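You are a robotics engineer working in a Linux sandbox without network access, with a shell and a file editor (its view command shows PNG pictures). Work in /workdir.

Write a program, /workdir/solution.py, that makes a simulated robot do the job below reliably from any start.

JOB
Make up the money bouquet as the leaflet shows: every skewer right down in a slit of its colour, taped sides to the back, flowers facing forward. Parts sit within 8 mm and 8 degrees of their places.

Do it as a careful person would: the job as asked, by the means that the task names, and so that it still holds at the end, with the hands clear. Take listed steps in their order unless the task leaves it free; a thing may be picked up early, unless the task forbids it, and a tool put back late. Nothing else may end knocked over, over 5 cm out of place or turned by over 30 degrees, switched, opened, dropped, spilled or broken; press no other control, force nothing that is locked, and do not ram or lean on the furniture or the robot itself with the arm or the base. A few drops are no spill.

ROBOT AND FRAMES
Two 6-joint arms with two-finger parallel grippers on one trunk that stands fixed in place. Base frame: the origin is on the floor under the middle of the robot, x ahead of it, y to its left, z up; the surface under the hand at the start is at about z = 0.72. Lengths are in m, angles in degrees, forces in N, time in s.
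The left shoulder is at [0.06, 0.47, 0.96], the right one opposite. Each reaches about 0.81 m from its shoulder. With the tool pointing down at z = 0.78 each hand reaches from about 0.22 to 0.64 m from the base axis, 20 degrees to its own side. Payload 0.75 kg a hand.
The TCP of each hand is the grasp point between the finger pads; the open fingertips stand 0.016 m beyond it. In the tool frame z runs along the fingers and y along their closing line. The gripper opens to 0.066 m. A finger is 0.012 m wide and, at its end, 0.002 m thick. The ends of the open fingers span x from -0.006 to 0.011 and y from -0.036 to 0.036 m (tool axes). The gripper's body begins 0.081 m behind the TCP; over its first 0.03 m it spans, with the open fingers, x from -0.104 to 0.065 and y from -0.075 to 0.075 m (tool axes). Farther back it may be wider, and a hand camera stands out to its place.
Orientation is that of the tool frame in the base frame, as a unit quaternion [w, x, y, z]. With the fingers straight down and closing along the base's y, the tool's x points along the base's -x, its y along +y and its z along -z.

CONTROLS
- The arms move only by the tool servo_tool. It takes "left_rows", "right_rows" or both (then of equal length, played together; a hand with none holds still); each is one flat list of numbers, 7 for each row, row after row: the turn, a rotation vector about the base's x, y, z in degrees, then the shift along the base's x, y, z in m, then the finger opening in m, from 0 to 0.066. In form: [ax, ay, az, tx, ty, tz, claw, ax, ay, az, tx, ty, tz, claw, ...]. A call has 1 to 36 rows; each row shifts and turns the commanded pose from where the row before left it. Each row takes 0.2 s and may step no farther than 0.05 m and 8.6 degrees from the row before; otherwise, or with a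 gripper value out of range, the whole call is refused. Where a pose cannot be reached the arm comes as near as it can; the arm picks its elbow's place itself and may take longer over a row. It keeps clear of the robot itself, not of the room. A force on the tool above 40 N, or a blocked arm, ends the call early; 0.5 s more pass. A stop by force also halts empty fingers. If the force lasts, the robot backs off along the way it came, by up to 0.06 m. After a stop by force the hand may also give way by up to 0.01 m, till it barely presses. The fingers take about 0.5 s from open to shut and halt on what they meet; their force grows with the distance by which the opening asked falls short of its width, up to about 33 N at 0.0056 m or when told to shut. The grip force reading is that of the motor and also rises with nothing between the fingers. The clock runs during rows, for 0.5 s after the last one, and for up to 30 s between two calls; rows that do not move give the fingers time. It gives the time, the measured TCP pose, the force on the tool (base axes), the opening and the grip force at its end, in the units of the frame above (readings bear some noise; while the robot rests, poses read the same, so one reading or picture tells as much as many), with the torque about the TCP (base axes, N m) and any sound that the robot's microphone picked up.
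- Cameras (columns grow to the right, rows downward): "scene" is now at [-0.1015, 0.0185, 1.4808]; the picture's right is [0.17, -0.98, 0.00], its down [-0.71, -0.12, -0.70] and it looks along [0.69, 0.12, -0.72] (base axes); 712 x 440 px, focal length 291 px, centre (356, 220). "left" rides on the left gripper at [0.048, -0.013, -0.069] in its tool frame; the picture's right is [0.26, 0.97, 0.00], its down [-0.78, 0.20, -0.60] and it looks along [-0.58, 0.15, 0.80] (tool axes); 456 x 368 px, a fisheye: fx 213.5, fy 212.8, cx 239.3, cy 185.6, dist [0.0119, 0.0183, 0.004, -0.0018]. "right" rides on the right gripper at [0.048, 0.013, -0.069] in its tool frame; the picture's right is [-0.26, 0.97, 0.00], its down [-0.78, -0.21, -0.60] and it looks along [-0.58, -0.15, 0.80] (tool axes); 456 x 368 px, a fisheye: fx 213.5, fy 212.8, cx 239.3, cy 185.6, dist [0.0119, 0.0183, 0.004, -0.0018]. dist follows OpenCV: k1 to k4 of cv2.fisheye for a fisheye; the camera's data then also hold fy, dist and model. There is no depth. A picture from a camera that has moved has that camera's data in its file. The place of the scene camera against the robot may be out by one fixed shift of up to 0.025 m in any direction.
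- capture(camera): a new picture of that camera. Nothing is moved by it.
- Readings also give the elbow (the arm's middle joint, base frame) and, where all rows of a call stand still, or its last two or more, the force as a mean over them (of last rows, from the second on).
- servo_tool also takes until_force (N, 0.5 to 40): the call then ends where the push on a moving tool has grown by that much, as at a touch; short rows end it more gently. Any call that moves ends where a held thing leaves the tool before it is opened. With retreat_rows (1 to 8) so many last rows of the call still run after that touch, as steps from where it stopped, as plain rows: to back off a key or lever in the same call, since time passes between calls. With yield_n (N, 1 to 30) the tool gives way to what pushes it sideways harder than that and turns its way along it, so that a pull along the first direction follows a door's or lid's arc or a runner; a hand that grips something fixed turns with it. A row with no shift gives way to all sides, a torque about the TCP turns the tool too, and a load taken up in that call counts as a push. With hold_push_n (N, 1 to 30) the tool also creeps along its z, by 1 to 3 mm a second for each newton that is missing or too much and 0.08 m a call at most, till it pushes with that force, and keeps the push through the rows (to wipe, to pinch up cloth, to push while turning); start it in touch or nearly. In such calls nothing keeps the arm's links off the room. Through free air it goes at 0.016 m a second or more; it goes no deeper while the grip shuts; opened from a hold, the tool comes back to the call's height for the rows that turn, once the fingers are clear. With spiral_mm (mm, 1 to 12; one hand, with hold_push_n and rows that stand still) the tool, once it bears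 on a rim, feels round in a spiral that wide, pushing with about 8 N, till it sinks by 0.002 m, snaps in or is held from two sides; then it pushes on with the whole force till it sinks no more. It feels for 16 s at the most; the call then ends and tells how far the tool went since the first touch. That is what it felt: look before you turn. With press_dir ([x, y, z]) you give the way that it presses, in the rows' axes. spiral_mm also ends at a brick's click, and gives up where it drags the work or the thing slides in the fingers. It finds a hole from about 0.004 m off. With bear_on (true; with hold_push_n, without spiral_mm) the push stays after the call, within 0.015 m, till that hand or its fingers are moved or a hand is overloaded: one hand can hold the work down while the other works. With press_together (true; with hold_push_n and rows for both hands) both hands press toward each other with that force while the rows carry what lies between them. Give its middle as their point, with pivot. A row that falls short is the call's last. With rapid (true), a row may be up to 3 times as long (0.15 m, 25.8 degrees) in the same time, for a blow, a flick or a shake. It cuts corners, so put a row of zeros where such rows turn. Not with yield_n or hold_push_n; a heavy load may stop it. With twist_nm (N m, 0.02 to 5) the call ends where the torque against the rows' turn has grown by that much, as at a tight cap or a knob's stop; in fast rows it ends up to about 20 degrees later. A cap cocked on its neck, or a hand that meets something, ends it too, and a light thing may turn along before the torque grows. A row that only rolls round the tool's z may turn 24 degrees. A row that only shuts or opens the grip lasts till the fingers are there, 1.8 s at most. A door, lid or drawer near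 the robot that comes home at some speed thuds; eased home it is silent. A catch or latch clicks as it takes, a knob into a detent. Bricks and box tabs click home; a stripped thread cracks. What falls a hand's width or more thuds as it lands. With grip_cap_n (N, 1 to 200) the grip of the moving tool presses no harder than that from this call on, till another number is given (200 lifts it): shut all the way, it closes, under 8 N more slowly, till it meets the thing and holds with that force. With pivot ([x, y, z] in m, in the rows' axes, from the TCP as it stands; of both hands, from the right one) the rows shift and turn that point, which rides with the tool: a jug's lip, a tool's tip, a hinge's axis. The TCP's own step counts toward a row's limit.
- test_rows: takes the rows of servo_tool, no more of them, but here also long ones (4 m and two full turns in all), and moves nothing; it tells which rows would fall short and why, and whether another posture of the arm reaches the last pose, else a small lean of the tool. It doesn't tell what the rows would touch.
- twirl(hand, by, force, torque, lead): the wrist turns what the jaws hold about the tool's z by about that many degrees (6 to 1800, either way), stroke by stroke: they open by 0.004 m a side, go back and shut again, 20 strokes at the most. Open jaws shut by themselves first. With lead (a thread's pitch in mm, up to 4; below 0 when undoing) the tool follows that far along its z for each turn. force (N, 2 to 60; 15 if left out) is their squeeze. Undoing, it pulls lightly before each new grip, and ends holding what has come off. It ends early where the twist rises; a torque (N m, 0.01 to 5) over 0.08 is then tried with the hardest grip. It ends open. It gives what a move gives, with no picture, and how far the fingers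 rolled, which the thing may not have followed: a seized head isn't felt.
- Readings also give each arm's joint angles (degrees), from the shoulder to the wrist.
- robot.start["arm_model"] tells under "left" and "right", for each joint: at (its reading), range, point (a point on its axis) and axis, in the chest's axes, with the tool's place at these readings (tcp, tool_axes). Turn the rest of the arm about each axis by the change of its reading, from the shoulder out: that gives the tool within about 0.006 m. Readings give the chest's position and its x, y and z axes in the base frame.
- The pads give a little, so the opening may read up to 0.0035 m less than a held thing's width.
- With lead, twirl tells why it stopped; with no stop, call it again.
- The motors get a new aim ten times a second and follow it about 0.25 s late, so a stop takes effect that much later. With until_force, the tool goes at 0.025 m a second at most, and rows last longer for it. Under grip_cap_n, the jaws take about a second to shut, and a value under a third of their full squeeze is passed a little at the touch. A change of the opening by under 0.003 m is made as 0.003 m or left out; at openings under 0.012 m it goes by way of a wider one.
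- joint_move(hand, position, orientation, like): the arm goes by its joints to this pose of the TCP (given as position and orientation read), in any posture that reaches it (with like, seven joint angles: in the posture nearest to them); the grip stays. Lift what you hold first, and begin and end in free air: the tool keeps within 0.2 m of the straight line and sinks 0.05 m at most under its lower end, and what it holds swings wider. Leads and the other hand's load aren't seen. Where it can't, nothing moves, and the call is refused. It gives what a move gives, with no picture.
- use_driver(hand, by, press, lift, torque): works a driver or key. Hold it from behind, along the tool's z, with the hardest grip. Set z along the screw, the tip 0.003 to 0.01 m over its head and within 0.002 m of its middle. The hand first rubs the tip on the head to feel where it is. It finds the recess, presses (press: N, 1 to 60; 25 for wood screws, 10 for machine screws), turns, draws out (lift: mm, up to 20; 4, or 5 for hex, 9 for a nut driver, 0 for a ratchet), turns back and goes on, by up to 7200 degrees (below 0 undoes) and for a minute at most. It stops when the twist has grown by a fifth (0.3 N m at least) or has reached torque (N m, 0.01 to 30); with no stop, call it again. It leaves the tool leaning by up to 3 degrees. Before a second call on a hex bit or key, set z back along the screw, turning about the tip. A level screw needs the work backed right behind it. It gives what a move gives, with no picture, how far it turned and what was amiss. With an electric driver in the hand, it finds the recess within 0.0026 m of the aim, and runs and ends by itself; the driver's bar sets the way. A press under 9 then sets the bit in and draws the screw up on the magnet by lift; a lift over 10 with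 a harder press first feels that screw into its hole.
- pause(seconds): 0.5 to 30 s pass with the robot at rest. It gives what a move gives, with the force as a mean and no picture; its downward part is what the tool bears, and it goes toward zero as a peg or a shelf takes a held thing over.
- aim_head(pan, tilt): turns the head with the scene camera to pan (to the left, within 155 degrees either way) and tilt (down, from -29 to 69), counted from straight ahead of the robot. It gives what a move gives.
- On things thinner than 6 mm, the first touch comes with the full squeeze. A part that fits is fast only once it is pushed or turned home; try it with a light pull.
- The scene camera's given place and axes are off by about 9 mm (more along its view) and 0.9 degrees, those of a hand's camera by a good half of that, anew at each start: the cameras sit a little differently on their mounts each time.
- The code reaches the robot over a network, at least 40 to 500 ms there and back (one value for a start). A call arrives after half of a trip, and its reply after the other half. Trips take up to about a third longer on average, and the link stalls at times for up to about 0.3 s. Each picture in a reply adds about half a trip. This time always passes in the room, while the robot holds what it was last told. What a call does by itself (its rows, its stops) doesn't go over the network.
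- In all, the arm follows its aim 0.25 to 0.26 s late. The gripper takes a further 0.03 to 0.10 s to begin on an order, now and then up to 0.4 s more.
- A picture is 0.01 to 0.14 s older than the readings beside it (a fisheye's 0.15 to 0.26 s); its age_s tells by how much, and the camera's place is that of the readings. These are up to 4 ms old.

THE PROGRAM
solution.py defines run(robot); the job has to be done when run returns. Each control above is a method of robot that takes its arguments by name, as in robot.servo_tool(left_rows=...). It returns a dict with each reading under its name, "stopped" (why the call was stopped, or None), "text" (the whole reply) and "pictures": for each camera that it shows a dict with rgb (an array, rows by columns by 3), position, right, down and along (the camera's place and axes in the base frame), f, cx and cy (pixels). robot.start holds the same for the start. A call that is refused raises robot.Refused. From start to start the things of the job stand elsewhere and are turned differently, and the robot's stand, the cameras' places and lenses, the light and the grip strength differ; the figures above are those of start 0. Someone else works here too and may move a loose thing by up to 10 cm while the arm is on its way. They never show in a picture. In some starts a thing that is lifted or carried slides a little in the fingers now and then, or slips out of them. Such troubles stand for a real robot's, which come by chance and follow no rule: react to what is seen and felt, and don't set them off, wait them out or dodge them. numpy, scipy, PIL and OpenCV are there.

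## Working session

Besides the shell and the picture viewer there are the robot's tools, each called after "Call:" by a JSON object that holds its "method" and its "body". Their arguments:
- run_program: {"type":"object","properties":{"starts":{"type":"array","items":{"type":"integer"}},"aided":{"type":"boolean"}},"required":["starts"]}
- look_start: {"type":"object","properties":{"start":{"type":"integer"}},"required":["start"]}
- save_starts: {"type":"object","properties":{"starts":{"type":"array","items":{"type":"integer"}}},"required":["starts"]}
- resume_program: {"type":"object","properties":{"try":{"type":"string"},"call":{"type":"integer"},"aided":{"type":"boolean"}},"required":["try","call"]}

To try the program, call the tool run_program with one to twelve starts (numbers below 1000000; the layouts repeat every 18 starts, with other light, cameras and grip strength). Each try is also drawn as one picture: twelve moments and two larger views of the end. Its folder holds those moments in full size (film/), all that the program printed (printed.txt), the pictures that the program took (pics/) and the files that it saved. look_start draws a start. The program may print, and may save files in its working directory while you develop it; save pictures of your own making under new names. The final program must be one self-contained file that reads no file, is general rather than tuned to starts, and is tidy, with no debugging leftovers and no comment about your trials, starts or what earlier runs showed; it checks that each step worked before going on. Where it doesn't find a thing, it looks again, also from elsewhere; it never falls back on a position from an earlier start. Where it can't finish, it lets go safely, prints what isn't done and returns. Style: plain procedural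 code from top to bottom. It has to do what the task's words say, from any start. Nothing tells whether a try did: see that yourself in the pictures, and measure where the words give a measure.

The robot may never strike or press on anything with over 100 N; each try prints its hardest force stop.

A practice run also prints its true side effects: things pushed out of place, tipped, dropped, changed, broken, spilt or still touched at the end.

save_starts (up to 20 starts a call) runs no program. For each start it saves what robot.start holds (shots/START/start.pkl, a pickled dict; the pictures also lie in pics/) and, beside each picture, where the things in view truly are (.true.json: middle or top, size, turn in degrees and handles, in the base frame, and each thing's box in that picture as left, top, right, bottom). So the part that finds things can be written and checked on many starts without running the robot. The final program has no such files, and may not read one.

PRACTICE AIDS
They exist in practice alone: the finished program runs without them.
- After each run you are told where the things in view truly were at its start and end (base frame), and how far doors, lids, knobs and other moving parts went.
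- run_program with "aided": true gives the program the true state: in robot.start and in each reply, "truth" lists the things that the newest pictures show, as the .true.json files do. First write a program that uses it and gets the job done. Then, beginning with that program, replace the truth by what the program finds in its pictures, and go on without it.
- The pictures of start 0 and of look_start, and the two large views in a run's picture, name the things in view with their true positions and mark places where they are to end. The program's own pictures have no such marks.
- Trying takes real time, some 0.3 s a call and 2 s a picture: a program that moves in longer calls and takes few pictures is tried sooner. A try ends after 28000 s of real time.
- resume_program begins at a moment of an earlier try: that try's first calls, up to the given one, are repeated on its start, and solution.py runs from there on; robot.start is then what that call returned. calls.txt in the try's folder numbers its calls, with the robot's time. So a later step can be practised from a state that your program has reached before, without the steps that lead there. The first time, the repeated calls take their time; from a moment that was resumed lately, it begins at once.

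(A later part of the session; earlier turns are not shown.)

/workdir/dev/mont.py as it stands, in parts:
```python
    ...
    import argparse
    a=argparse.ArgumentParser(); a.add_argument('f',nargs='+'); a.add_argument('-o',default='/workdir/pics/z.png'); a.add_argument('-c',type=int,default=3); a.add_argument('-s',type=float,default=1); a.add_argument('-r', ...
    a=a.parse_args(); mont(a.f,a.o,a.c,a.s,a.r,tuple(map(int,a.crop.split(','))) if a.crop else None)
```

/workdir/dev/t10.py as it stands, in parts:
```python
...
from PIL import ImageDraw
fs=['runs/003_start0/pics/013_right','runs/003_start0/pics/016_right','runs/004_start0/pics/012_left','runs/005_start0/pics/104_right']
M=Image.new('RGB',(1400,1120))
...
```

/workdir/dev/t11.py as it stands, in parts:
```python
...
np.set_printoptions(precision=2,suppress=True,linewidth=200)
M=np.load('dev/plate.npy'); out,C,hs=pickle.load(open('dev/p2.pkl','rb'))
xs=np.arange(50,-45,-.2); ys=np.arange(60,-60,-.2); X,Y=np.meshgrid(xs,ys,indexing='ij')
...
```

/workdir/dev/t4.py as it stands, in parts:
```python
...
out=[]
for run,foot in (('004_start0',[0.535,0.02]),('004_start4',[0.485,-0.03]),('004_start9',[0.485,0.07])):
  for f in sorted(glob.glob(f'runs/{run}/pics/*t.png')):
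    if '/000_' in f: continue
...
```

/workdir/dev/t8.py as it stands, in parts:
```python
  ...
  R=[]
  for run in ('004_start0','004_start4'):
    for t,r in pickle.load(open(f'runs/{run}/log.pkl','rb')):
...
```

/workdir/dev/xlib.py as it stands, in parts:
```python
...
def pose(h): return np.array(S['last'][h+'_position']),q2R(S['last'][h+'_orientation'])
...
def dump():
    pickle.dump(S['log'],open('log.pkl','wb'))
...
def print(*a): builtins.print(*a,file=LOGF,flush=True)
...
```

```bash
cd /workdir; cat runs/004_start0/pics/*_right.json | head -c 900; echo; mkdir -p src; cat > src/a_head.py <<'E'
"""Make up the money bouquet: every skewer goes, face forward, into the slit of its colour."""
import cv2
import numpy as np
from scipy import ndimage
from scipy.optimize import least_squares
from scipy.spatial import cKDTree
from scipy.spatial.transform import Rotation

HANDS = ('left', 'right')
SIDE = {'left': 1.0, 'right': -1.0}
OTHER = {'left': 'right', 'right': 'left'}
UP = np.array([0.0, 0.0, 1.0])

# Everything that is learnt while the program runs.
W = {}


class Trouble(Exception):
    """A step did not work out."""


# ---------------------------------------------------------------- geometry

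def turn(axis, angle):
    """Rotation(s) by angle (radians) about x, y or z (axis 0, 1, 2)."""
    angle = np.asarray(angle, float)
    i, j = (axis + 1) % 3, (axis + 2) % 3
    R = np.zeros(angle.shape + (3, 3))
    R[..., axis, axis] = 1
    R[..., i, i] = R[..., j, j] = np.cos(angle)
    R[..., j, i] = np.sin(angle)
    R[..., i, j] = -R[..., j, i]
    return R


def spin(axis, degrees):
    return turn(axis, np.radians(degrees))


def frame(R=np.eye(3), p=(0, 0, 0)):
    T = np.eye(4)
    T[:3, :3], T[:3, 3] = R, p
    return T


def inverse(T):
    return frame(T[:3, :3].T, -T[:3, :3].T @ T[:3, 3])


def apply(T, points):
    return np.asarray(points, float) @ T[:3, :3].T + T[:3, 3]


def shifted(T, step):
    return frame(T[:3, :3], T[:3, 3] + step)


def nudge(x):
    """The frame of a small motion: rotation vector, then shift."""
    return frame(cv2.Rodrigues(np.array(x[:3], float))[0], x[3:6])


def rotvec(R):
    return Rotation.from_matrix(R).as_rotvec()


def gap(A, B):
    """The small motion, in A's axes, that takes frame A to frame B."""
    D = inverse(A) @ B
    return np.r_[rotvec(D[:3, :3]), D[:3, 3]]


def unit(v):
    v = np.asarray(v, float)
    return v / (np.linalg.norm(v, axis=-1, keepdims=True) + 1e-12)


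def norm(v):
    return np.linalg.norm(v, axis=-1)


# ---------------------------------------------------------------- arms

UPPER_ARM, FOREARM, HAND_LENGTH = np.array([0.06, 0, 0.3]), 0.3, 0.1996
JOINT_LOW = np.radians([-170, -98, 20, -165, 12, -168])
JOINT_HIGH = np.radians([170, 64, 170, 165, 120, 168])
LEVEL = np.array([[0, 0, 1.0], [0, 1, 0], [-1, 0, 0]])


def shoulder(hand):
    return np.array([0.06, 0.47 * SIDE[hand], 0.96])


def links(hand, q):
    """Tool rotation, TCP, wrist, elbow and the crook of the upper arm, for one or many postures."""
    q, s = np.asarray(q), SIDE[hand]
    upper = turn(2, -s * q[..., 0]) @ turn(1, q[..., 1])
    fore = upper @ turn(1, q[..., 2] - np.pi / 2)
    palm = fore @ turn(0, -s * q[..., 3]) @ turn(1, q[..., 4]) @ turn(0, -s * q[..., 5])
    elbow = shoulder(hand) + upper @ UPPER_ARM
    wrist = elbow + FOREARM * fore[..., 0]
    return palm @ LEVEL, wrist + HAND_LENGTH * palm[..., 0], wrist, elbow, elbow - UPPER_ARM[0] * upper[..., 0]


def forward(hand, q):
    return frame(*links(hand, q)[:2])


def solve(hand, T):
    """The posture, elbow up and wrist bent, that gives this tool pose; None beyond the arm's length."""
    s, upper = SIDE[hand], norm(UPPER_ARM)
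    palm = T[:3, :3] @ LEVEL.T
    w = T[:3, 3] - HAND_LENGTH * palm[:, 0] - shoulder(hand)
    d = norm(w)
    if not 0.05 < d < upper + FOREARM - 1e-4:
        return None
    heading, rise = np.arctan2(w[1], w[0]), np.arctan2(w[2], np.hypot(w[0], w[1]))
    a = np.arccos((upper ** 2 + d * d - FOREARM ** 2) / (2 * upper * d))
    b = np.arccos((FOREARM ** 2 + d * d - upper ** 2) / (2 * FOREARM * d))
    q2 = np.pi / 2 - rise - a - np.arctan2(UPPER_ARM[0], UPPER_ARM[2])
    M = (turn(2, heading) @ turn(1, b - rise)).T @ palm
    return np.array([-s * heading, q2, b - rise + np.pi / 2 - q2, -s * np.arctan2(M[1, 0], -M[2, 0]),
                     np.arccos(np.clip(M[0, 0], -1, 1)), -s * np.arctan2(M[0, 1], M[0, 2])])


def posture(hand, T):
    """The posture for a tool pose if it lies well within the joints' ranges, else None."""
    q = solve(hand, T)
    if q is None:
        return None
    motor = q - W['offset'][hand]
    return q if np.all(motor > JOINT_LOW) and np.all(motor < JOINT_HIGH) else None


def aimed(heading, pitch, roll=0.0):
    """Tool rotation: fingers towards heading, pitched down; at roll 0 the camera is under them."""
    return spin(2, heading) @ spin(1, pitch) @ spin(0, roll) @ LEVEL


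def read_pose(reply, hand):
    w, x, y, z = reply[hand + '_orientation']
    return frame(Rotation.from_quat([x, y, z, w]).as_matrix(), reply[hand + '_position'])


def read_joints(reply, hand):
    """The motors' angles, refined with the more finely given TCP position."""
    q = np.radians(np.delete(reply[hand + '_joint angles'], 2))
    tcp = links(hand, np.vstack([q, q + 1e-5 * np.eye(6)]))[1]
    J = (tcp[1:] - tcp[0]).T / 1e-5
    return q + J.T @ np.linalg.solve(J @ J.T + 0.05 * np.eye(3), reply[hand + '_position'] - tcp[0])


# ---------------------------------------------------------------- cameras

def given_camera(pic):
    u, _, v = np.linalg.svd(np.array([pic['right'], pic['down'], pic['along']]).T)
    return frame(u @ v, pic['position'])


def lens_factor(pic, angle):
    k, a2 = pic['dist'], angle * angle
    return 1 + a2 * (k[0] + a2 * (k[1] + a2 * (k[2] + a2 * k[3])))


def project(pic, points, camera=None):
    """Pixels of points, seen from the picture's camera or from the given camera pose."""
    camera = pic['camera'] if camera is None else camera
    P = (np.asarray(points, float) - camera[:3, 3]) @ camera[:3, :3]
    if pic.get('dist') is None:
        scale = 1 / np.maximum(P[..., 2], 1e-3)
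    else:
        r = np.hypot(P[..., 0], P[..., 1]) + 1e-12
        angle = np.arctan2(r, P[..., 2])
        scale = angle * lens_factor(pic, np.minimum(angle, 1.6)) / r
    return np.stack([pic['cx'] + pic['f'] * scale * P[..., 0],
                     pic['cy'] + pic.get('fy', pic['f']) * scale * P[..., 1]], -1)


def rays(pic, pixels):
    """Unit directions, in the base frame, through pixels."""
    pixels = np.asarray(pixels, float)
    x, y = (pixels[..., 0] - pic['cx']) / pic['f'], (pixels[..., 1] - pic['cy']) / pic.get('fy', pic['f'])
    r = np.hypot(x, y) + 1e-12
    angle = np.arctan(r)
    if pic.get('dist') is not None:
        for _ in range(8):
            angle = r / lens_factor(pic, angle)
    return np.stack([np.sin(angle) * x / r, np.sin(angle) * y / r, np.cos(angle)], -1) @ pic['camera'][:3, :3].T


def on_level(pic, pixels, height):
    """Where the rays through pixels meet a level plane."""
    d, origin = rays(pic, pixels), pic['camera'][:3, 3]
    return origin + d * ((height - origin[2]) / np.minimum(d[..., 2], -1e-3))[..., None]


def sample(image, pixels):
    """The image's values at pixels (any shape, ending in 2)."""
    flat = np.asarray(pixels, np.float32).reshape(-1, 2)
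    count = len(flat)
    flat = np.resize(flat, (count // 1024 + 1, 1024, 2))
    values = cv2.remap(image, flat, None, cv2.INTER_LINEAR, borderMode=cv2.BORDER_CONSTANT)
    return values.reshape((-1,) + image.shape[2:])[:count].reshape(np.shape(pixels)[:-1] + image.shape[2:])
E
cat > src/c_plate.py <<'E'


# ---------------------------------------------------------------- the marked plate

# The plate's frame has its origin in the yellow slit, x to the back and y to the left.
# Each slit: colour, x and y in mm, lean to the back and lean to the left in degrees.
SLITS = [('pink', 35.4, 0, 14, 0), ('pink', 27.8, 21.1, 12.5, 15.5), ('pink', 27.8, -21.1, 12.5, -15.5),
         ('pink', 20.2, 42.1, 11.5, 30), ('pink', 20.2, -42.1, 11.5, -30),
         ('yellow', 0, 0, 0, 0), ('green', -1.15, 36, 0, 22), ('purple', -1.15, -36, 0, -22),
         ('black', -24.4, -15.95, -19, -8.8), ('blue', -24.3, 11.9, -18, 6),
         ('red', -22.4, 38.85, -17.5, 36), ('orange', -22.4, -38.85, -17.5, -36)]
PAINT = {'pink': (224, 106, 160), 'green': (59, 134, 71), 'yellow': (222, 199, 48), 'purple': (139, 79, 185),
         'red': (212, 54, 52), 'blue': (77, 139, 215), 'black': (59, 56, 59), 'orange': (236, 147, 57),
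         'white': (220, 220, 220), 'wrap': (140, 180, 195)}
MARK_HALF = np.array([0.0055, 0.0085])
PLATE_HEIGHT = 0.80


def mark_edges():
    """Points on the straight edges of the marks, with outward normals and the colour step across them."""
    points, normals, steps = [], [], []
    for colour, x, y, back, left in SLITS:
        side = np.sign(left) if abs(left) > 8 else 0
        spots = [(sx * MARK_HALF[0], v, sx, 0) for sx in (-1, 1) for v in np.linspace(-0.0055, 0.0055, 5)
                 if side * v < 1e-4 and not (sx < 0 and colour == 'blue' and v > 0.001)]
        spots += [(u, sy * MARK_HALF[1], 0, sy) for sy in (-1, 1) for u in (-0.0025, 0, 0.0025) if side * sy <= 0]
        for u, v, nx, ny in spots:
            points.append((x / 1000 + u, y / 1000 + v, 0))
            normals.append((nx, ny, 0))
            steps.append(np.log((np.array(PAINT[colour]) + 15) / 235))
    return np.array(points), np.array(normals, float), np.array(steps)


EDGE_POINTS, EDGE_NORMALS, EDGE_STEPS = mark_edges()


def level_grid(half_x, half_y, cell):
    """Points of a level plane, laid out as a map with the back at the top."""
    x, y = np.meshgrid(np.arange(half_x, -half_x - 1e-9, -cell), np.arange(half_y, -half_y - 1e-9, -cell), indexing='ij')
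    return np.stack([x, y, 0 * x], -1)


def plate_drawing(cell):
    G = level_grid(0.046, 0.062, cell)
    image = np.empty(G.shape, np.float32)
    image[:] = PAINT['wrap']
    image[((G[..., 0] - 0.004) / 0.042) ** 4 + (G[..., 1] / 0.056) ** 4 < 1] = PAINT['white']
    for colour, x, y, _, left in SLITS:
        d = G[..., :2] - (x / 1000, y / 1000)
        image[np.all(abs(d) < MARK_HALF, -1)] = PAINT[colour]
        image[np.all(abs(d - (0, left * 1.3e-4)) < (0.003, 0.005 + abs(left) * 6e-5), -1)] = 55
    return image


def colour_contrast(image):
    return np.dstack([image[..., 0] - image[..., 1], image[..., 1] - image[..., 2], 0.5 * image.mean(2)])


def match_plate(pic, plate, reach):
    """Search the picture for the plate within reach of a guess; gives the match's quality and the plate's frame."""
    cell, best = 0.001, (-1, plate)
    drawing = colour_contrast(cv2.GaussianBlur(plate_drawing(cell), (0, 0), 1.2))
    G = level_grid(0.046 + reach, 0.062 + reach, cell)
    eye = pic['camera'][:3, 3]
    for scale in (0.84, 0.92, 1, 1.09, 1.18):
        for yaw in range(-12, 13, 4):
            guess = frame(plate[:3, :3] @ spin(2, yaw), eye + (plate[:3, 3] - eye) * scale)
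            view = colour_contrast(sample(pic['image'], project(pic, apply(guess, G))))
            _, quality, _, (col, row) = cv2.minMaxLoc(cv2.matchTemplate(view, drawing, cv2.TM_CCOEFF_NORMED))
            if quality > best[0]:
                best = quality, guess @ frame(p=(reach - row * cell, reach - col * cell, 0))
    return best


def find_edges(pic, camera, reach):
    """Look across each mark edge, up to reach pixels; gives edge pixels, their normals and which were found."""
    at = project(pic, EDGE_POINTS, camera)
    along = unit(project(pic, EDGE_POINTS + 0.001 * np.cross(UP, EDGE_NORMALS), camera) - at)
    across = along[:, ::-1] * (1, -1)
    across *= np.sign(((project(pic, EDGE_POINTS + 0.001 * EDGE_NORMALS, camera) - at) * across).sum(1))[:, None]
    s = np.arange(-reach - 2, reach + 2.1, 0.5)
    profile = sample(pic['image'], at[:, None] + s[:, None] * across[:, None])
    step = np.log((profile[:, :-8] + 15) / (profile[:, 8:] + 15))
    score = (step * unit(EDGE_STEPS)[:, None]).sum(2)
    alike = score / (norm(step) + 1e-6)
    outside = profile[:, 8:] / (profile[:, 8:].mean(2, keepdims=True) + 1)
    white = np.median(outside[:, -1], 0)
    score = np.where((alike > 0.93) & (norm(outside - white) < 0.2), score / norm(EDGE_STEPS)[:, None], 0)
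    best, index = (score * (1 - 0.3 * (s[4:-4] / reach) ** 2)).argmax(1), np.arange(len(at))
    window = best[:, None] + np.arange(9)
    rise = np.maximum(np.diff((profile[index[:, None], window] * -EDGE_STEPS[:, None]).sum(2), axis=1), 0) ** 2
    offset = (rise * (s[window[:, 1:]] - 0.25)).sum(1) / (rise.sum(1) + 1e-9)
    return at + offset[:, None] * across, across, (score[index, best] > 0.4) & (score[index, best] < 1.8)


def fit_plate(pic, camera, doubt, reaches):
    """Refine the camera's pose in the plate's frame on the marks' edges.

    doubt is the guess's spread in radians and metres. Gives the pose, what the picture alone tells
    about it (an information matrix) and the number of edges that agree.
    """
    prior, x = np.diag(np.repeat(1 / np.array(doubt) ** 2, 3)), np.zeros(6)
    for reach in reaches:
        pixels, across, found = find_edges(pic, camera @ nudge(x), reach)
        for _ in range(4):
            miss = [((project(pic, EDGE_POINTS, camera @ nudge(x + d)) - pixels) * across).sum(1)
                    for d in np.vstack([np.zeros(6), 1e-5 * np.eye(6)])]
            J, miss = (np.array(miss[1:]) - miss[0]).T / 1e-5, miss[0]
            spread = 0.15 * reach + 0.05
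            weight = found / (1 + (miss / spread) ** 2) / spread ** 2
            information = J.T @ (J * weight[:, None])
            x -= np.linalg.solve(information + prior, J.T @ (miss * weight) + prior @ x)
    return camera @ nudge(x), information, int((found & (abs(miss) < 0.5)).sum())
E
cat > dev/lib.py <<'E'
import sys,glob,json,pickle,time
_src=''.join(open(f).read() for f in sorted(glob.glob('/workdir/src/*.py')))
open('/tmp/all_src.py','w').write(_src)
exec(compile(_src,'/tmp/all_src.py','exec'))
from PIL import Image
np.set_printoptions(precision=2,suppress=True,linewidth=200)
def load(path):
    path=path.replace('.png','').replace('.json','')
    c=json.load(open(path+'.json')); c={k:(np.array(v) if isinstance(v,list) else v) for k,v in c.items()}
    c['rgb']=np.array(Image.open(path+'.png').convert('RGB')); c['image']=c['rgb'].astype(np.float32); c['camera']=given_camera(c); c['file']=path; return c
def show(im,scale=1,out='/workdir/pics/z.png'):
    im=np.clip(im,0,255).astype(np.uint8)
    if scale!=1: im=cv2.resize(im,None,fx=scale,fy=scale,interpolation=cv2.INTER_CUBIC)
    Image.fromarray(im).save(out)
def tile(ims,cols):
    h=max(i.shape[0] for i in ims); w=max(i.shape[1] for i in ims); M=np.zeros((h*((len(ims)+cols-1)//cols),w*cols,3),np.uint8)
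    for k,i in enumerate(ims):
        i=np.clip(i,0,255); i=np.dstack([i]*3) if i.ndim==2 else i
        M[(k//cols)*h:(k//cols)*h+i.shape[0],(k%cols)*w:(k%cols)*w+i.shape[1]]=i
    return M
def dots(im,uv,col,scale=1,r=1):
    for u in np.reshape(uv,(-1,2)):
        if np.all(abs(u)<3000): cv2.circle(im,tuple(np.round(((u+0.5)*scale-0.5)*16).astype(int)),r*16,col,-1,cv2.LINE_AA,4)
def big(pic,scale): return cv2.resize(pic['rgb'],None,fx=scale,fy=scale,interpolation=cv2.INTER_CUBIC)
E
cat > dev/u2.py <<'E'
exec(open('/workdir/dev/lib.py').read())
out,C,hs=pickle.load(open('dev/p2.pkl','rb')); print(hs*1000)
ref={o['f'].replace('.png',''):o for o in out}
t0=time.time(); V=[]
for run,foot in (('004_start0',[0.535,0.02]),('004_start4',[0.485,-0.03]),('004_start9',[0.485,0.07])):
  S=[]
  for f in sorted(glob.glob(f'runs/{run}/pics/*t.png')):
    if '/000_' in f: continue
    c=load(f); q,P=match_plate(c,frame(p=[foot[0]-0.046,foot[1],0.8]),0.05)
    T,I,n=fit_plate(c,inverse(P)@c['camera'],(0.1,0.02),(8,6,4,3,2,1.5,1.5))
    o=ref.get(c['file']); d=gap(o['Tp'],T) if o else np.zeros(6)
    S.append((q,n,np.degrees(norm(d[:3])),norm(d[3:])*1000)); V.append((c['file'],T,I,n))
  print(np.array(S).T)
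print(time.time()-t0,len(EDGE_POINTS)); pickle.dump(V,open('dev/views.pkl','wb'))
E
python3 dev/u2.py
```

```text
{"position": [0.2846, -0.1054, 1.1097], "right": [0.2508, 0.9679, -0.0159], "down": [0.7831, -0.1932, 0.5912], "along": [0.5691, -0.1607, -0.8064], "f": 213.5, "cx": 239.3, "cy": 185.6, "fy": 212.8, "dist": [0.0119, 0.0183, 0.004, -0.0018], "model": "fisheye", "age_s": 0.208}{"position": [0.353, -0.0271, 0.953], "right": [-0.142, 0.9468, 0.2889], "down": [0.4886, -0.1868, 0.8523], "along": [0.8609, 0.2622, -0.436], "f": 213.5, "cx": 239.3, "cy": 185.6, "fy": 212.8, "dist": [0.0119, 0.0183, 0.004, -0.0018], "model": "fisheye", "age_s": 0.188}{"position": [0.3726, -0.0284, 0.9015], "right": [-0.3696, 0.9273, 0.0608], "down": [0.3665, 0.0853, 0.9265], "along": [0.8539, 0.3647, -0.3714], "f": 213.5, "cx": 239.3, "cy": 185.6, "fy": 212.8, "dist": [0.0119, 0.0183, 0.004, -0.0018], "model": "fisheye", "age_s": 0.185}{"position": [0.3792, -0.0033, 0.9334], "right": [-0.0159, 0.9632, 0.2684], "do
[5.5  8.47]
[[  0.86   0.84   0.85   0.83   0.88   0.83   0.79   0.85   0.88   0.88   0.86   0.88   0.82   0.83   0.85   0.87   0.85   0.84   0.85   0.79   0.86   0.81   0.9    0.87   0.9    0.91   0.91   0.9
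    0.89   0.9    0.85   0.9    0.89   0.87   0.88   0.86   0.88   0.74   0.87   0.79   0.73   0.84   0.79   0.87]
 [119.   120.   120.   122.   119.   122.   117.   121.   122.   120.   120.   122.   124.   124.   124.   119.   125.   126.   121.   118.   118.   116.   119.   118.   122.   117.   124.   123.
  121.   121.   123.   124.   118.   122.   122.   119.   122.   116.   122.   117.   108.   117.   119.   116.  ]
 [  0.13   0.19   0.21   0.16   0.23   0.13   0.06   0.09   0.15   0.25   0.16   0.2    0.28   0.16   0.24   0.36   0.48   0.35   0.5    0.32   0.18   0.12   0.34   0.15   0.27   0.31   0.21   0.31
    0.21   0.24   0.47   0.52   0.25   0.3    0.23   0.24   0.2    0.     0.21   0.05   0.29   0.11   0.1    0.06]
 [  0.98   0.84   0.97   0.83   1.     0.73   0.66   0.66   0.92   1.24   0.89   0.99   1.04   0.74   0.89   1.18   1.85   1.32   2.17   1.26   1.     0.74   1.66   0.91   1.14   1.32   0.93   1.2
    1.08   1.1    1.63   1.79   0.98   1.31   1.1    0.99   0.96   0.     0.84   0.62   0.73   0.75   0.74   0.71]]
[[  0.83   0.85   0.85   0.81   0.81   0.84   0.82   0.8    0.84   0.7    0.82   0.74   0.81   0.83   0.75   0.71   0.83   0.86   0.87   0.82   0.76   0.66   0.85   0.85   0.81   0.78   0.73   0.56
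    0.76   0.71   0.76   0.77   0.83   0.78   0.84   0.8    0.83   0.85   0.85   0.83   0.75   0.86   0.77   0.8 ]
 [ 68.   122.   122.   106.   121.   123.   119.    85.   118.    90.   124.   116.   114.   124.   124.   111.   124.   118.   118.   122.   111.   114.   118.   118.   117.   123.   118.    83.
  118.   118.   110.   125.   125.   115.   122.   118.   122.   122.   123.   123.   124.   126.   113.   125.  ]
 [  0.45   0.34   0.29   0.39   0.28   0.23   0.31   0.19   0.24   0.65   0.51   0.43   0.68   0.34   0.41   0.     0.21   0.21   0.17   0.27   0.42   0.     0.11   0.33   0.23   0.27   0.16   0.44
    0.18   0.25   0.3    0.31   0.4    0.56   0.45   0.44   0.49   0.23   0.09   0.43   0.48   0.6    0.29   0.64]
 [  1.74   1.11   1.13   1.38   0.93   0.89   0.97   1.04   1.17   2.05   1.61   1.39   2.36   1.2    1.23   0.     0.92   0.95   0.84   1.04   1.09   0.     0.8    1.39   1.05   1.01   0.73   1.19
    0.8    1.04   1.18   1.11   1.41   1.71   1.56   1.38   1.67   1.1    0.74   1.55   1.6    2.02   1.14   2.37]]
[[  0.87   0.9    0.89   0.78   0.82   0.83   0.74   0.82   0.7    0.86   0.88   0.88   0.85   0.86   0.8    0.79   0.88   0.82   0.86   0.86   0.88   0.89   0.85   0.87   0.87   0.88   0.9    0.82
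    0.83   0.81   0.65   0.74   0.84   0.81   0.83   0.83   0.81   0.85   0.86   0.88   0.89   0.89   0.81   0.89]
 [121.   121.   119.   119.   116.   127.   125.   125.   119.   123.   125.   122.   127.   123.   125.   124.   121.   122.   118.   118.   121.   122.   118.   121.   116.   118.   119.   117.
  113.   116.    82.   121.   120.   112.   120.   119.   111.   119.   116.   123.   117.   119.   125.   123.  ]
 [  0.13   0.25   0.14   0.11   0.16   0.34   0.     0.22   0.     0.21   0.4    0.4    0.58   0.45   0.45   0.38   0.12   0.11   0.15   0.15   0.14   0.12   0.13   0.1    0.1    0.23   0.15   0.14
    0.2    0.15   0.     0.13   0.12   0.19   0.1    0.14   0.15   0.1    0.18   0.23   0.16   0.15   0.23   0.37]
 [  0.88   1.14   0.8    0.67   0.94   1.27   0.     0.86   0.     0.92   1.35   1.37   2.03   1.74   1.55   1.36   0.75   0.67   0.84   0.87   0.8    0.78   0.66   0.64   0.71   0.89   0.74   0.6
    0.64   0.61   0.     0.63   0.64   0.74   0.62   0.77   0.55   0.62   0.78   0.95   0.87   0.81   0.94   1.45]]
32.60761380195618 127
```

```bash
cd /workdir; cat > dev/u3.py <<'E'
exec(open('/workdir/dev/lib.py').read())
out,C,hs=pickle.load(open('dev/p2.pkl','rb')); print(C[:,:2].T*1000)
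ref={o['f'].replace('.png',''):o for o in out}
V=pickle.load(open('dev/views.pkl','rb'))
D=[gap(np.eye(4),ref[f]['Tp']@inverse(T)) for f,T,I,n in V if f in ref]
print(np.mean(D,0)*[57,57,57,1e3,1e3,1e3],np.std(D,0)*[57,57,57,1e3,1e3,1e3])
# mean residual per edge point
M=[]
for f,T,I,n in V:
    c=load(f); px,ac,ok=find_edges(c,T,1.5); m=((project(c,EDGE_POINTS,T)-px)*ac).sum(1); M.append(np.where(ok,-m,np.nan))
M=np.array(M); k=0
np.set_printoptions(precision=2,suppress=True,linewidth=220)
own=np.argmin(norm(EDGE_POINTS[:,None,:2]*1000-np.array([s[1:3] for s in SLITS])),1)
for i,s in enumerate(SLITS): print(s[0],np.nanmedian(M,0)[own==i])
print(np.nanstd(M))
E
python3 dev/u3.py
```

```text
[[ 20.23  27.78  35.39  27.77  20.21  -1.14   0.    -1.16 -22.41 -24.32 -24.41 -22.36]
 [ 42.12  21.08   0.01 -21.07 -42.1   35.96   0.   -35.96  38.86  11.92 -15.95 -38.8 ]]
[-0.01 -0.2   0.07 -0.54  0.03  0.16] [0.1  0.16 0.07 0.08 0.07 0.09]
pink [ 0.07 -0.22 -0.15 -0.19  0.06 -0.1   0.05  0.07 -0.01 -0.12 -0.05 -0.02 -0.05 -0.01 -0.02 -0.02]
pink [ 0.08 -0.19 -0.08  0.01 -0.15  0.17  0.03  0.06  0.03]
pink [-0.08 -0.13  0.08  0.17 -0.06 -0.01  0.02  0.03  0.01]
pink [ 0.15  0.01  0.03  0.04 -0.    0.06  0.01  0.02 -0.02]
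pink [-0.01  0.02  0.13  0.04 -0.08  0.05 -0.01  0.02 -0.01]
yellow [ 0.28  0.12  0.15  0.17  0.23 -0.11 -0.06 -0.   -0.05 -0.14 -0.04 -0.01 -0.05 -0.07 -0.02 -0.07]
green [ 0.09  0.07 -0.04  0.1   0.1   0.01  0.04  0.04  0.03]
purple [-0.21  0.02  0.11 -0.09 -0.    0.06  0.03  0.02 -0.  ]
black [ 0.01  0.02  0.    0.15  0.14  0.17 -0.06 -0.06 -0.08]
blue [ 0.16  0.19  0.27  0.05  0.05  0.03  0.05  0.06 -0.07 -0.08 -0.1   0.01  0.04  0.02]
red [ 0.04  0.06 -0.03  0.15  0.13  0.13 -0.03 -0.06 -0.06]
orange [ 0.03  0.04  0.01  0.19  0.15  0.16 -0.01 -0.01 -0.05]
0.205301167244808
```

```bash
cd /workdir; cat > dev/u4.py <<'E'
exec(open('/workdir/dev/lib.py').read())
V=pickle.load(open('dev/views.pkl','rb'))
G=level_grid(0.045,0.06,0.0001); acc=[]
for f,T,I,n in V:
    if norm(T[:3,3])>0.15 or unit(T[:3,3])[2]<0.65: continue
    c=load(f); im=sample(c['image'],project(c,G,T)); acc.append((im/np.median(im[300:600,350:480].reshape(-1,3),0)*220).astype(np.float16))
M=np.median(np.array(acc),0).astype(np.float32); print(len(acc)); M=(255*(np.clip(M,0,255)/255)**0.7).astype(np.uint8)
dots(M,np.c_[(0.06-EDGE_POINTS[:,1])/1e-4,(0.045-EDGE_POINTS[:,0])/1e-4],(0,0,255),r=2)
dots(M,np.array([[(60-s[2])*10,(45-s[1])*10] for s in SLITS]),(255,255,0),r=2)
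show(M)
E
python3 dev/u4.py
```

```text
40
```

View /workdir/pics/z.png

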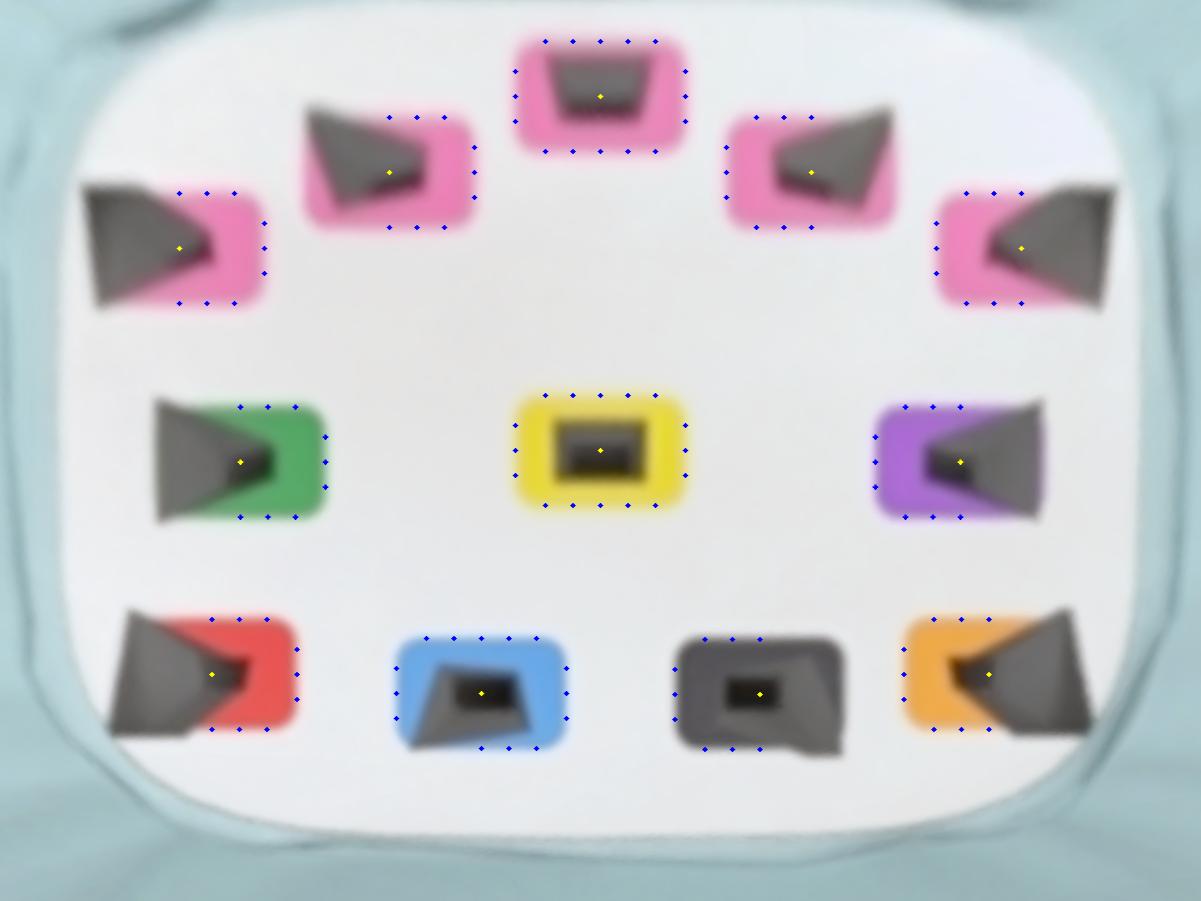

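```bash
cd /workdir; cat >> src/c_plate.py <<'E'


def tool_pose(hand, motors):
    return forward(hand, motors + W['offset'][hand])


def camera_in_tool(hand):
    return W['mount'][hand] @ nudge(W['mount_error'][hand])


def note_view(hand, motors, camera, information):
    """Keep a measured camera pose (in the plate's frame) for the calibration."""
    spread = np.linalg.inv(information + 1e-3 * np.eye(6)) * 2 + np.diag(np.repeat([0.004, 0.0003], 3) ** 2)
    W['views'].append((hand, motors, camera, np.linalg.cholesky(np.linalg.inv(spread)).T))


def calibrate():
    """Fit each arm's joint offsets and camera mount, and the plate's place, to all views of the plate."""
    def unpack(x):
        for i, hand in enumerate(HANDS):
            W['offset'][hand], W['mount_error'][hand] = x[12 * i:12 * i + 6], x[12 * i + 6:12 * i + 12]
        W['plate'] = frame(turn(2, x[27]), x[24:27])

    def misfit(x):
        unpack(x)
        parts = [(x - expected) / spread]
        for hand, (motors, seen, weights) in views.items():
            R, tcp = links(hand, motors + W['offset'][hand])[:2]
            tools = np.tile(np.eye(4), (len(R), 1, 1))
            tools[:, :3, :3], tools[:, :3, 3] = R, tcp
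            D = seen @ inverse(W['plate']) @ tools @ camera_in_tool(hand)
            parts.append(np.einsum('nij,nj->ni', weights, np.c_[rotvec(D[:, :3, :3]), D[:, :3, 3]]).ravel())
        return np.concatenate(parts)

    views = {}
    for hand in HANDS:
        own = [(motors, inverse(camera), weights) for h, motors, camera, weights in W['views'] if h == hand]
        if own:
            views[hand] = [np.array(column) for column in zip(*own)]
    plate = W['plate']
    start = np.r_[np.concatenate([np.r_[W['offset'][h], W['mount_error'][h]] for h in HANDS]),
                  plate[:3, 3], np.arctan2(plate[1, 0], plate[0, 0])]
    expected = np.r_[np.zeros(24), plate[:2, 3], PLATE_HEIGHT, start[27]]
    spread = np.r_[np.tile(np.repeat([0.04, 0.006, 0.0035], [6, 3, 3]), 2), 0.05, 0.05, 0.01, 0.1]
    fit = least_squares(misfit, start, x_scale=0.01, loss='soft_l1', f_scale=2, max_nfev=15)
    unpack(fit.x)
    return fit
E
cat >> dev/lib.py <<'E'
def runlog(run):
    """(pic file, last reply) pairs from an xlib log"""
    L=pickle.load(open(f'/workdir/runs/{run}/log.pkl','rb')); files=[f for f in sorted(glob.glob(f'/workdir/runs/{run}/pics/*.png')) if '/000_' not in f]
    out=[]; last=None
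    for t,r in L:
        if t=='move': last=r
        if t.startswith('cap'): out.append((files[len(out)],last))
    return out
def fresh(start):
    s=pickle.load(open(f'/workdir/shots/{start}/start.pkl','rb'))
    W.update(offset={h:np.zeros(6) for h in HANDS},mount_error={h:np.zeros(6) for h in HANDS},views=[],mount={h:inverse(forward(h,read_joints(s,h)))@given_camera(s['pictures'][h]) for h in HANDS})
    return s
E
cat > dev/u5.py <<'E'
exec(open('/workdir/dev/lib.py').read())
V={'/workdir/'+f+'.png':(T,I,n) for f,T,I,n in pickle.load(open('dev/views.pkl','rb'))}
CAL={}
for st,foot in ((0,[0.535,0.02]),(4,[0.485,-0.03]),(9,[0.485,0.07])):
    fresh(st); W['plate']=frame(p=[foot[0]-0.046,foot[1],0.8])
    for f,r in runlog(f'004_start{st}'):
        h='left' if 'left' in f else 'right'; note_view(h,read_joints(r,h),*V[f][:2])
    t=time.time(); fit=calibrate(); print(st,'rms',fit.fun[28:].std(),time.time()-t,'plate',(W['plate'][:3,3]-[*foot,0.8])*1000,np.degrees(fit.x[27]))
    sd=np.sqrt(np.diag(np.linalg.inv(fit.jac.T@fit.jac))); print('  sd',sd[:12]*([57]*9+[1e3]*3),sd[24:]*1000)
    for h in HANDS:
        print(' ',h,np.degrees(W['offset'][h]),W['mount_error'][h]*[57,57,57,1e3,1e3,1e3],W['mount'][h][:3,3]*1000)
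    import copy; CAL[st]=copy.deepcopy(W)
    allv=W['views']; full=copy.deepcopy(W)
    for n in (22,6,4):
        W['views']=[v for h in HANDS for v in [u for u in allv if u[0]==h][::22//n][:n]]; calibrate()
        E=[]
        for h,q,T,_ in allv:
            P=inverse(W['plate'])@tool_pose(h,q)@camera_in_tool(h); E.append(np.r_[np.degrees(gap(T,P)[:3]),(apply(inverse(P),[0,0,0])-apply(inverse(T),[0,0,0]))*1000])
        print('  n',n,np.sqrt(np.mean(np.square(E),0)),[(apply(inverse(camera_in_tool(h)),[0,0,0])-apply(inverse(full['mount'][h]@nudge(full['mount_error'][h])),[0,0,0]))*1000 for h in HANDS])
pickle.dump(CAL,open('dev/cal2.pkl','wb'))
ims=[]
for st in CAL:
    W.update(CAL[st])
    for h in HANDS:
        c=load(sorted(glob.glob(f'runs/004_start{st}/pics/*{h}.png'))[5]); im=big(c,4)
        for sy in (-1,1):
            P=[(x,sy*(0.033+d),0.016) for x in (-.006,0,.006) for d in (0,0.002)]
            dots(im,project(c,P,camera_in_tool(h)),(255,0,0),4,2); dots(im,project(c,P,W['mount'][h]),(0,255,0),4,1)
        for sy in (-1,1):
            u=(project(c,(0,sy*0.034,0.016),camera_in_tool(h))*4).astype(int); ims.append(im[u[1]-110:u[1]+110,u[0]-110:u[0]+110])
show(tile(ims,4))
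E
python3 dev/u5.py
```

```text
0 rms 0.8901659143106336 0.09721565246582031 plate [-48.29   0.57   1.91] -0.08081926536405763
  sd [0.07 0.18 0.2  0.1  0.13 0.46 0.1  0.27 0.35 0.51 0.59 0.65] [0.62 0.56 1.19 2.68]
  left [-0.02 -0.48 -0.1  -0.33  1.3  -2.56] [-0.28  0.39  0.42 -6.96 -2.08 -7.16] [ 47.58 -11.71 -69.05]
  right [-0.3  -0.41 -0.01  0.46  1.09  3.02] [-0.78 -0.24 -0.1   0.23 -2.85  2.9 ] [ 47.71  13.86 -70.02]
  n 22 [0.3  0.4  0.19 0.52 0.46 0.42] [array([-0.  ,  0.  , -0.01]), array([-0., -0.,  0.])]
  n 6 [0.29 0.38 0.16 0.74 0.6  0.47] [array([-0.21,  0.93, -1.21]), array([-0.88, -1.09,  1.21])]
  n 4 [0.29 0.38 0.16 0.83 0.61 0.47] [array([ 0.63, -1.74,  0.54]), array([-0.61, -0.25, -0.  ])]
4 rms 1.1726420902039625 0.09842467308044434 plate [-43.84   5.57  -0.12] 0.12642944718522633
  sd [0.09 0.19 0.21 0.09 0.14 0.45 0.1  0.28 0.33 0.47 0.62 0.64] [0.78 0.67 1.29 3.02]
  left [-1.78 -0.68  0.4   1.84  2.24  0.8 ] [-0.19  0.89 -0.15  0.44 -0.29  8.09] [ 47.43 -11.78 -68.95]
  right [-0.84 -0.6  -0.02  3.67 -1.06  1.01] [-0.33 -0.33  0.76 -4.44 -1.98  7.81] [ 47.65  14.19 -69.75]
  n 22 [0.37 0.46 0.28 0.45 0.46 0.56] [array([ 0.32, -0.7 ,  0.82]), array([ 0.1 ,  0.41, -0.75])]
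  n 6 [0.37 0.45 0.28 0.47 0.54 0.56] [array([ 0.64, -1.45,  2.2 ]), array([-0.17, -0.28, -0.16])]
  n 4 [0.43 0.49 0.23 0.97 1.03 0.65] [array([ 0.87, -3.45,  2.85]), array([-0.4 , -1.88,  2.32])]
9 rms 1.0306945789634328 0.09797215461730957 plate [-48.57   0.6    3.66] 0.23013441121119732
  sd [0.1  0.17 0.18 0.1  0.12 0.41 0.11 0.24 0.3  0.43 0.56 0.57] [0.84 0.7  1.31 3.  ]
  left [ 1.66 -1.12  0.52 -4.42  0.22  0.5 ] [-0.73  0.29  0.19 -0.39  2.62  3.46] [ 47.6  -11.61 -69.16]
  right [ 0.81 -0.65  0.46 -2.26  0.06  2.83] [-0.18 -0.16 -0.03 -2.28 -1.99  0.44] [ 47.68  14.14 -69.69]
  n 22 [0.39 0.41 0.21 0.47 0.55 0.52] [array([-0.,  0.,  0.]), array([ 0.,  0., -0.])]
  n 6 [0.43 0.4  0.2  0.5  0.5  0.61] [array([ 0.68, -0.7 ,  0.6 ]), array([ 0.16, -0.43, -0.06])]
  n 4 [0.41 0.35 0.2  0.85 0.79 0.62] [array([ 0.77, -0.27, -0.01]), array([-0.11, -1.27,  1.23])]
```

View /workdir/pics/z.png

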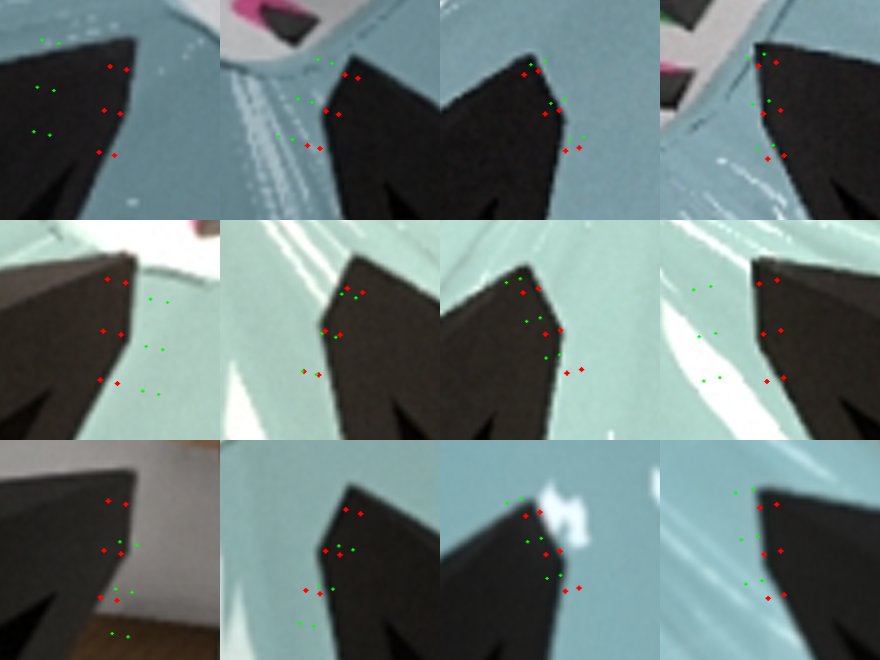

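```bash
cd /workdir; cat > src/b_move.py <<'E'


# ---------------------------------------------------------------- moving

# How far each joint stays behind its command, either way, because of friction.
FRICTION = np.radians([0.13, 0.9, 0.55, 0.25, 0.25, 0.28])


def take_reply(reply):
    W['reply'] = reply
    for hand in HANDS:
        W['motors'][hand] = read_joints(reply, hand)


def joints(hand):
    """The arm's true posture."""
    return W['motors'][hand] + W['offset'][hand]


def tool(hand):
    return forward(hand, joints(hand))


def sag(hand, q):
    """How far the arm's weight bends each joint from its command."""
    _, _, wrist, elbow, _ = links(hand, q)
    outward = turn(2, -SIDE[hand] * q[0])[:, 0]
    return np.radians([0, 2.6 * (wrist - shoulder(hand)) @ outward, 1.0 * (wrist - elbow) @ outward, 0, 0, 0])


def command_for(hand, q, way):
    """The command that brings the arm to rest at posture q when the joints come from the given ways."""
    return q - W['offset'][hand] - sag(hand, q) + FRICTION * way + W['trim'][hand]


def play(hand, commands, claw=None, rest=1, **options):
    """Run through joint commands as rows; False if the robot stopped or fell short."""
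    claw = W['claw'][hand] if claw is None else claw
    poses = [forward(hand, q) for q in [W['command'][hand]] + list(commands)]
    rows = [[*np.degrees(rotvec(B[:3, :3] @ A[:3, :3].T)), *(B[:3, 3] - A[:3, 3]), claw] for A, B in zip(poses, poses[1:])]
    rows += [[0, 0, 0, 0, 0, 0, claw]] * rest
    W['claw'][hand] = claw
    for first in range(0, len(rows), 36):
        flat = [float(value) for row in rows[first:first + 36] for value in row]
        reply = W['robot'].servo_tool(**{hand + '_rows': flat}, **options)
        take_reply(reply)
        if reply['stopped'] or any('out of reach' in key for key in reply):
            W['trim'][hand], W['way'][hand] = np.zeros(6), np.zeros(6)
            W['command'][hand] = command_for(hand, joints(hand), 0)
            return False
    if len(commands):
        W['command'][hand] = commands[-1]
    return True


def divide(hand, path, step):
    """Postures along a path, so close together that the tool goes no farther than step from one to the next."""
    out = [path[0]]
    for a, b in zip(path, path[1:]):
        R, tcp = links(hand, np.linspace(a, b, 9))[:2]
        swing = norm(rotvec(R[1:] @ R[:-1].transpose(0, 2, 1))).max() * 8
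        count = int(max(norm(np.diff(tcp, axis=0)).max() * 8 / step, swing / (step * 3), abs(b - a).max() / (step * 4))) + 1
        out += list(np.linspace(a, b, count + 1)[1:])
    return out


def follow(hand, path, step=0.03, **options):
    """Move from the present posture through the postures of path, allowing for friction and sag."""
    before = joints(hand)
    path, way, commands = divide(hand, [before] + list(path), step), W['way'][hand], []
    for a, b in zip(path, path[1:]):
        way = np.where(abs(b - a) > 2e-4, np.sign(b - a), way)
        commands.append(command_for(hand, b, way))
    if not play(hand, divide(hand, [W['command'][hand]] + commands, 0.042)[1:], **options):
        return False
    W['way'][hand] = way
    moved = (joints(hand) - before) * way > 1e-3
    short = (path[-1] - joints(hand)) * way > 0
    W['trim'][hand] = np.clip(W['trim'][hand] + 0.8 * (moved | short) * (path[-1] - joints(hand)), -0.035, 0.035)
    return True


def straight(hand, T, start=None):
    """Postures that take the tool in a straight line to T; None if some are out of reach."""
    start = tool(hand) if start is None else start
    d = gap(start, T)
    count = int(max(norm(d[3:]) / 0.01, norm(d[:3]) / 0.06)) + 1
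    path = [posture(hand, start @ nudge(d * (k + 1) / count)) for k in range(count)]
    return None if any(q is None for q in path) else path


def glide(hand, T, step=0.012, **options):
    path = straight(hand, T)
    if path is None:
        raise Trouble('out of reach')
    return follow(hand, path, step, **options)


def settle(hand, T, within=0.001, point=(0, 0, 0), tries=5):
    """Correct the tool's pose until the given point of the tool is close enough to its place."""
    for _ in range(tries):
        if norm(apply(tool(hand), point) - apply(T, point)) < within and norm(gap(tool(hand), T)[:3]) < 0.02:
            break
        glide(hand, T)


def grip(hand, opening, **options):
    """Set the fingers; gives the opening that they come to."""
    play(hand, [], opening, rest=3, **options)
    return W['reply'][hand + '_opening']


def picture(name):
    """A new picture, with its camera's best known pose."""
    pic = dict(W['robot'].capture(camera=name)['pictures'][name])
    pic['image'], pic['name'] = np.asarray(pic['rgb'], np.float32), name
    if name in HANDS:
        pic['motors'] = W['motors'][name]
        pic['camera'] = tool(name) @ camera_in_tool(name)
    else:
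        pic['camera'] = given_camera(pic)
    return pic


def wake(robot):
    """Set up what is known from the first readings."""
    W.update(robot=robot, views=[], motors={}, claw={hand: 0.066 for hand in HANDS})
    take_reply(robot.start)
    for key in ('offset', 'mount_error', 'trim', 'way'):
        W[key] = {hand: np.zeros(6) for hand in HANDS}
    W['command'] = {hand: command_for(hand, joints(hand), 0) for hand in HANDS}
    W['mount'] = {hand: inverse(tool(hand)) @ given_camera(robot.start['pictures'][hand]) for hand in HANDS}
E
cat > dev/dbg.py <<'E'


# ---- development wrappers
import builtins, pickle, time, copy
np.set_printoptions(precision=1, suppress=True, linewidth=200)
LOGF=open('log.txt','w'); REC=[]
def log(*a): builtins.print(*a,file=LOGF,flush=True)
_follow=follow
def follow(hand,path,step=0.03,**o):
    b=joints(hand); ok=_follow(hand,path,step,**o); r=W['reply']
    REC.append(('move',hand,b,path[-1],W['command'][hand],W['motors'][hand],W['way'][hand].copy(),W['offset'][hand].copy()))
    T=forward(hand,path[-1])
    if W.get('verbose',1) or not ok: log('  mv',hand[0],'t',r['time'],'to',T[:3,3]*1000,'err',(tool(hand)[:3,3]-T[:3,3])*1000,np.degrees(rotvec(tool(hand)[:3,:3]@T[:3,:3].T)),'F',r[hand+'_force'],'w',r[hand+'_opening'],r.get('sound',''),'' if ok else ('STOP',r['stopped'],[r[k] for k in r if 'out of reach' in k]))
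    return ok
_picture=picture; PICS=[]
def picture(name):
    p=_picture(name); PICS.append(p); p['index']=len(PICS)-1
    REC.append(('pic',name,p['camera'].copy(),{h:tool(h) for h in HANDS},{h:W['motors'][h].copy() for h in HANDS}))
    return p
def truth(cam='scene',key=''):
    r=W['robot'].capture(camera=cam); REC.append(('pic',cam,None,{h:tool(h) for h in HANDS},r.get('truth')))
    return [t for t in r.get('truth',[]) if key in t['name']]
def brief(t): return (t['name'][:8],t['centre'],t['yaw'],t['tilt'],t['foot_top_z'])
def dump(): pickle.dump((REC,{k:v for k,v in W.items() if k not in('robot','reply')}),open('rec.pkl','wb'))
def usecal(st):
    C=pickle.load(open('/workdir/dev/cal2.pkl','rb'))[st] if False else CALS[st]
    for k in ('offset','mount_error'): W[k]={h:np.array(C[k][h]) for h in HANDS}
    W['plate']=np.array(C['plate'])
def jgo(h,T,**o):
    q=posture(h,T)
    if q is None: log('NO IK',h,T[:3,3],None if solve(h,T) is None else np.degrees(solve(h,T))); raise Trouble('ik')
    return follow(h,[q],**o)
def jmove(h,T):
    q=posture(h,T); c=command_for(h,q,0); P=forward(h,c); x,y,z,w=Rotation.from_matrix(P[:3,:3]).as_quat()
    take_reply(W['robot'].joint_move(hand=h,position=[float(v) for v in P[:3,3]],orientation=[float(v) for v in (w,x,y,z)],like=[float(v) for v in np.degrees(np.insert(c,2,0))])); W['command'][h]=c; W['way'][h]=np.zeros(6)
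def run(robot):
    try: experiment(robot)
    finally: dump()
E
python3 - <<'E'
import pickle,numpy as np
C=pickle.load(open('/workdir/dev/cal2.pkl','rb'))
open('/workdir/dev/cals.py','w').write('CALS='+repr({s:{'offset':{h:v.round(5).tolist() for h,v in c['offset'].items()},'mount_error':{h:v.round(5).tolist() for h,v in c['mount_error'].items()},'plate':c['plate'].round(5).tolist()} for s,c in C.items()})+'\n')
E
cat > dev/x1.py <<'E'
def slit_frame(i):
    c,x,y,b,l=SLITS[i]; return W['plate']@frame(spin(1,b)@spin(0,-l),(x/1000,y/1000,0))
def experiment(robot):
    wake(robot); usecal(0)
    park={h:frame(aimed(-30*SIDE[h],60),[0.25,0.5*SIDE[h],1.15]) for h in HANDS}
    for h in HANDS:
        glide(h,shifted(tool(h),[-0.03,0.03*SIDE[h],0.02])); jmove(h,park[h])
    h='left'; tip=np.array([0.342,0.255,0.726]); G=frame(aimed(0,27),[0,0,0.065])
    T=frame(p=tip)@G
    grip(h,0.025)
    jgo(h,shifted(T,[-0.06,0,0.15])); jgo(h,T@frame(p=(0,0,-0.05))); settle(h,T@frame(p=(0,0,-0.05))); picture(h)
    glide(h,T@frame(p=(0,0,-0.02))); picture(h)
    glide(h,T); settle(h,T); picture(h)
    log('grip',grip(h,0.0),W['reply'][h+'_gripper_force']); picture(h); log([brief(t) for t in truth('scene','note')][:1])
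    hold=inverse(tool(h))@frame(p=tip)
    for dz in (0.005,0.015,0.03,0.06):
        glide(h,shifted(T,[0,0,dz]),0.005); log(W['reply']['text'][:0],[brief(t) for t in truth(h,'note')][:1], apply(tool(h)@hold,[0,0,0.123])*1000)
    S=slit_frame(0)
    glide(h,shifted(T,[-0.02,0,0.15]),0.02)
    jgo(h,frame(aimed(0,27),[0.33,0.02,0.96]))
    obs=frame(aimed(55,35),W['plate'][:3,3]+[-0.04,-0.085,0.15])
    jgo('right',shifted(obs,[-0.1,-0.1,0.1])); jgo('right',obs)
    for up in (0.04,0.012):
        A=S@frame(p=(0,0,up))@inverse(hold); glide(h,A); settle(h,A,point=hold[:3,3]); picture(h); picture('right'); log([brief(t) for t in truth('right','note')], apply(tool(h)@hold,[0,0,0.123])*1000)
E
cat > dev/mk.sh <<'E'
#!/bin/bash
cd /workdir; cat src/*.py dev/dbg.py dev/cals.py "$@" > solution.py; python3 -m py_compile solution.py
E
chmod +x dev/mk.sh; dev/mk.sh dev/x1.py
```

```text
(no output)
```

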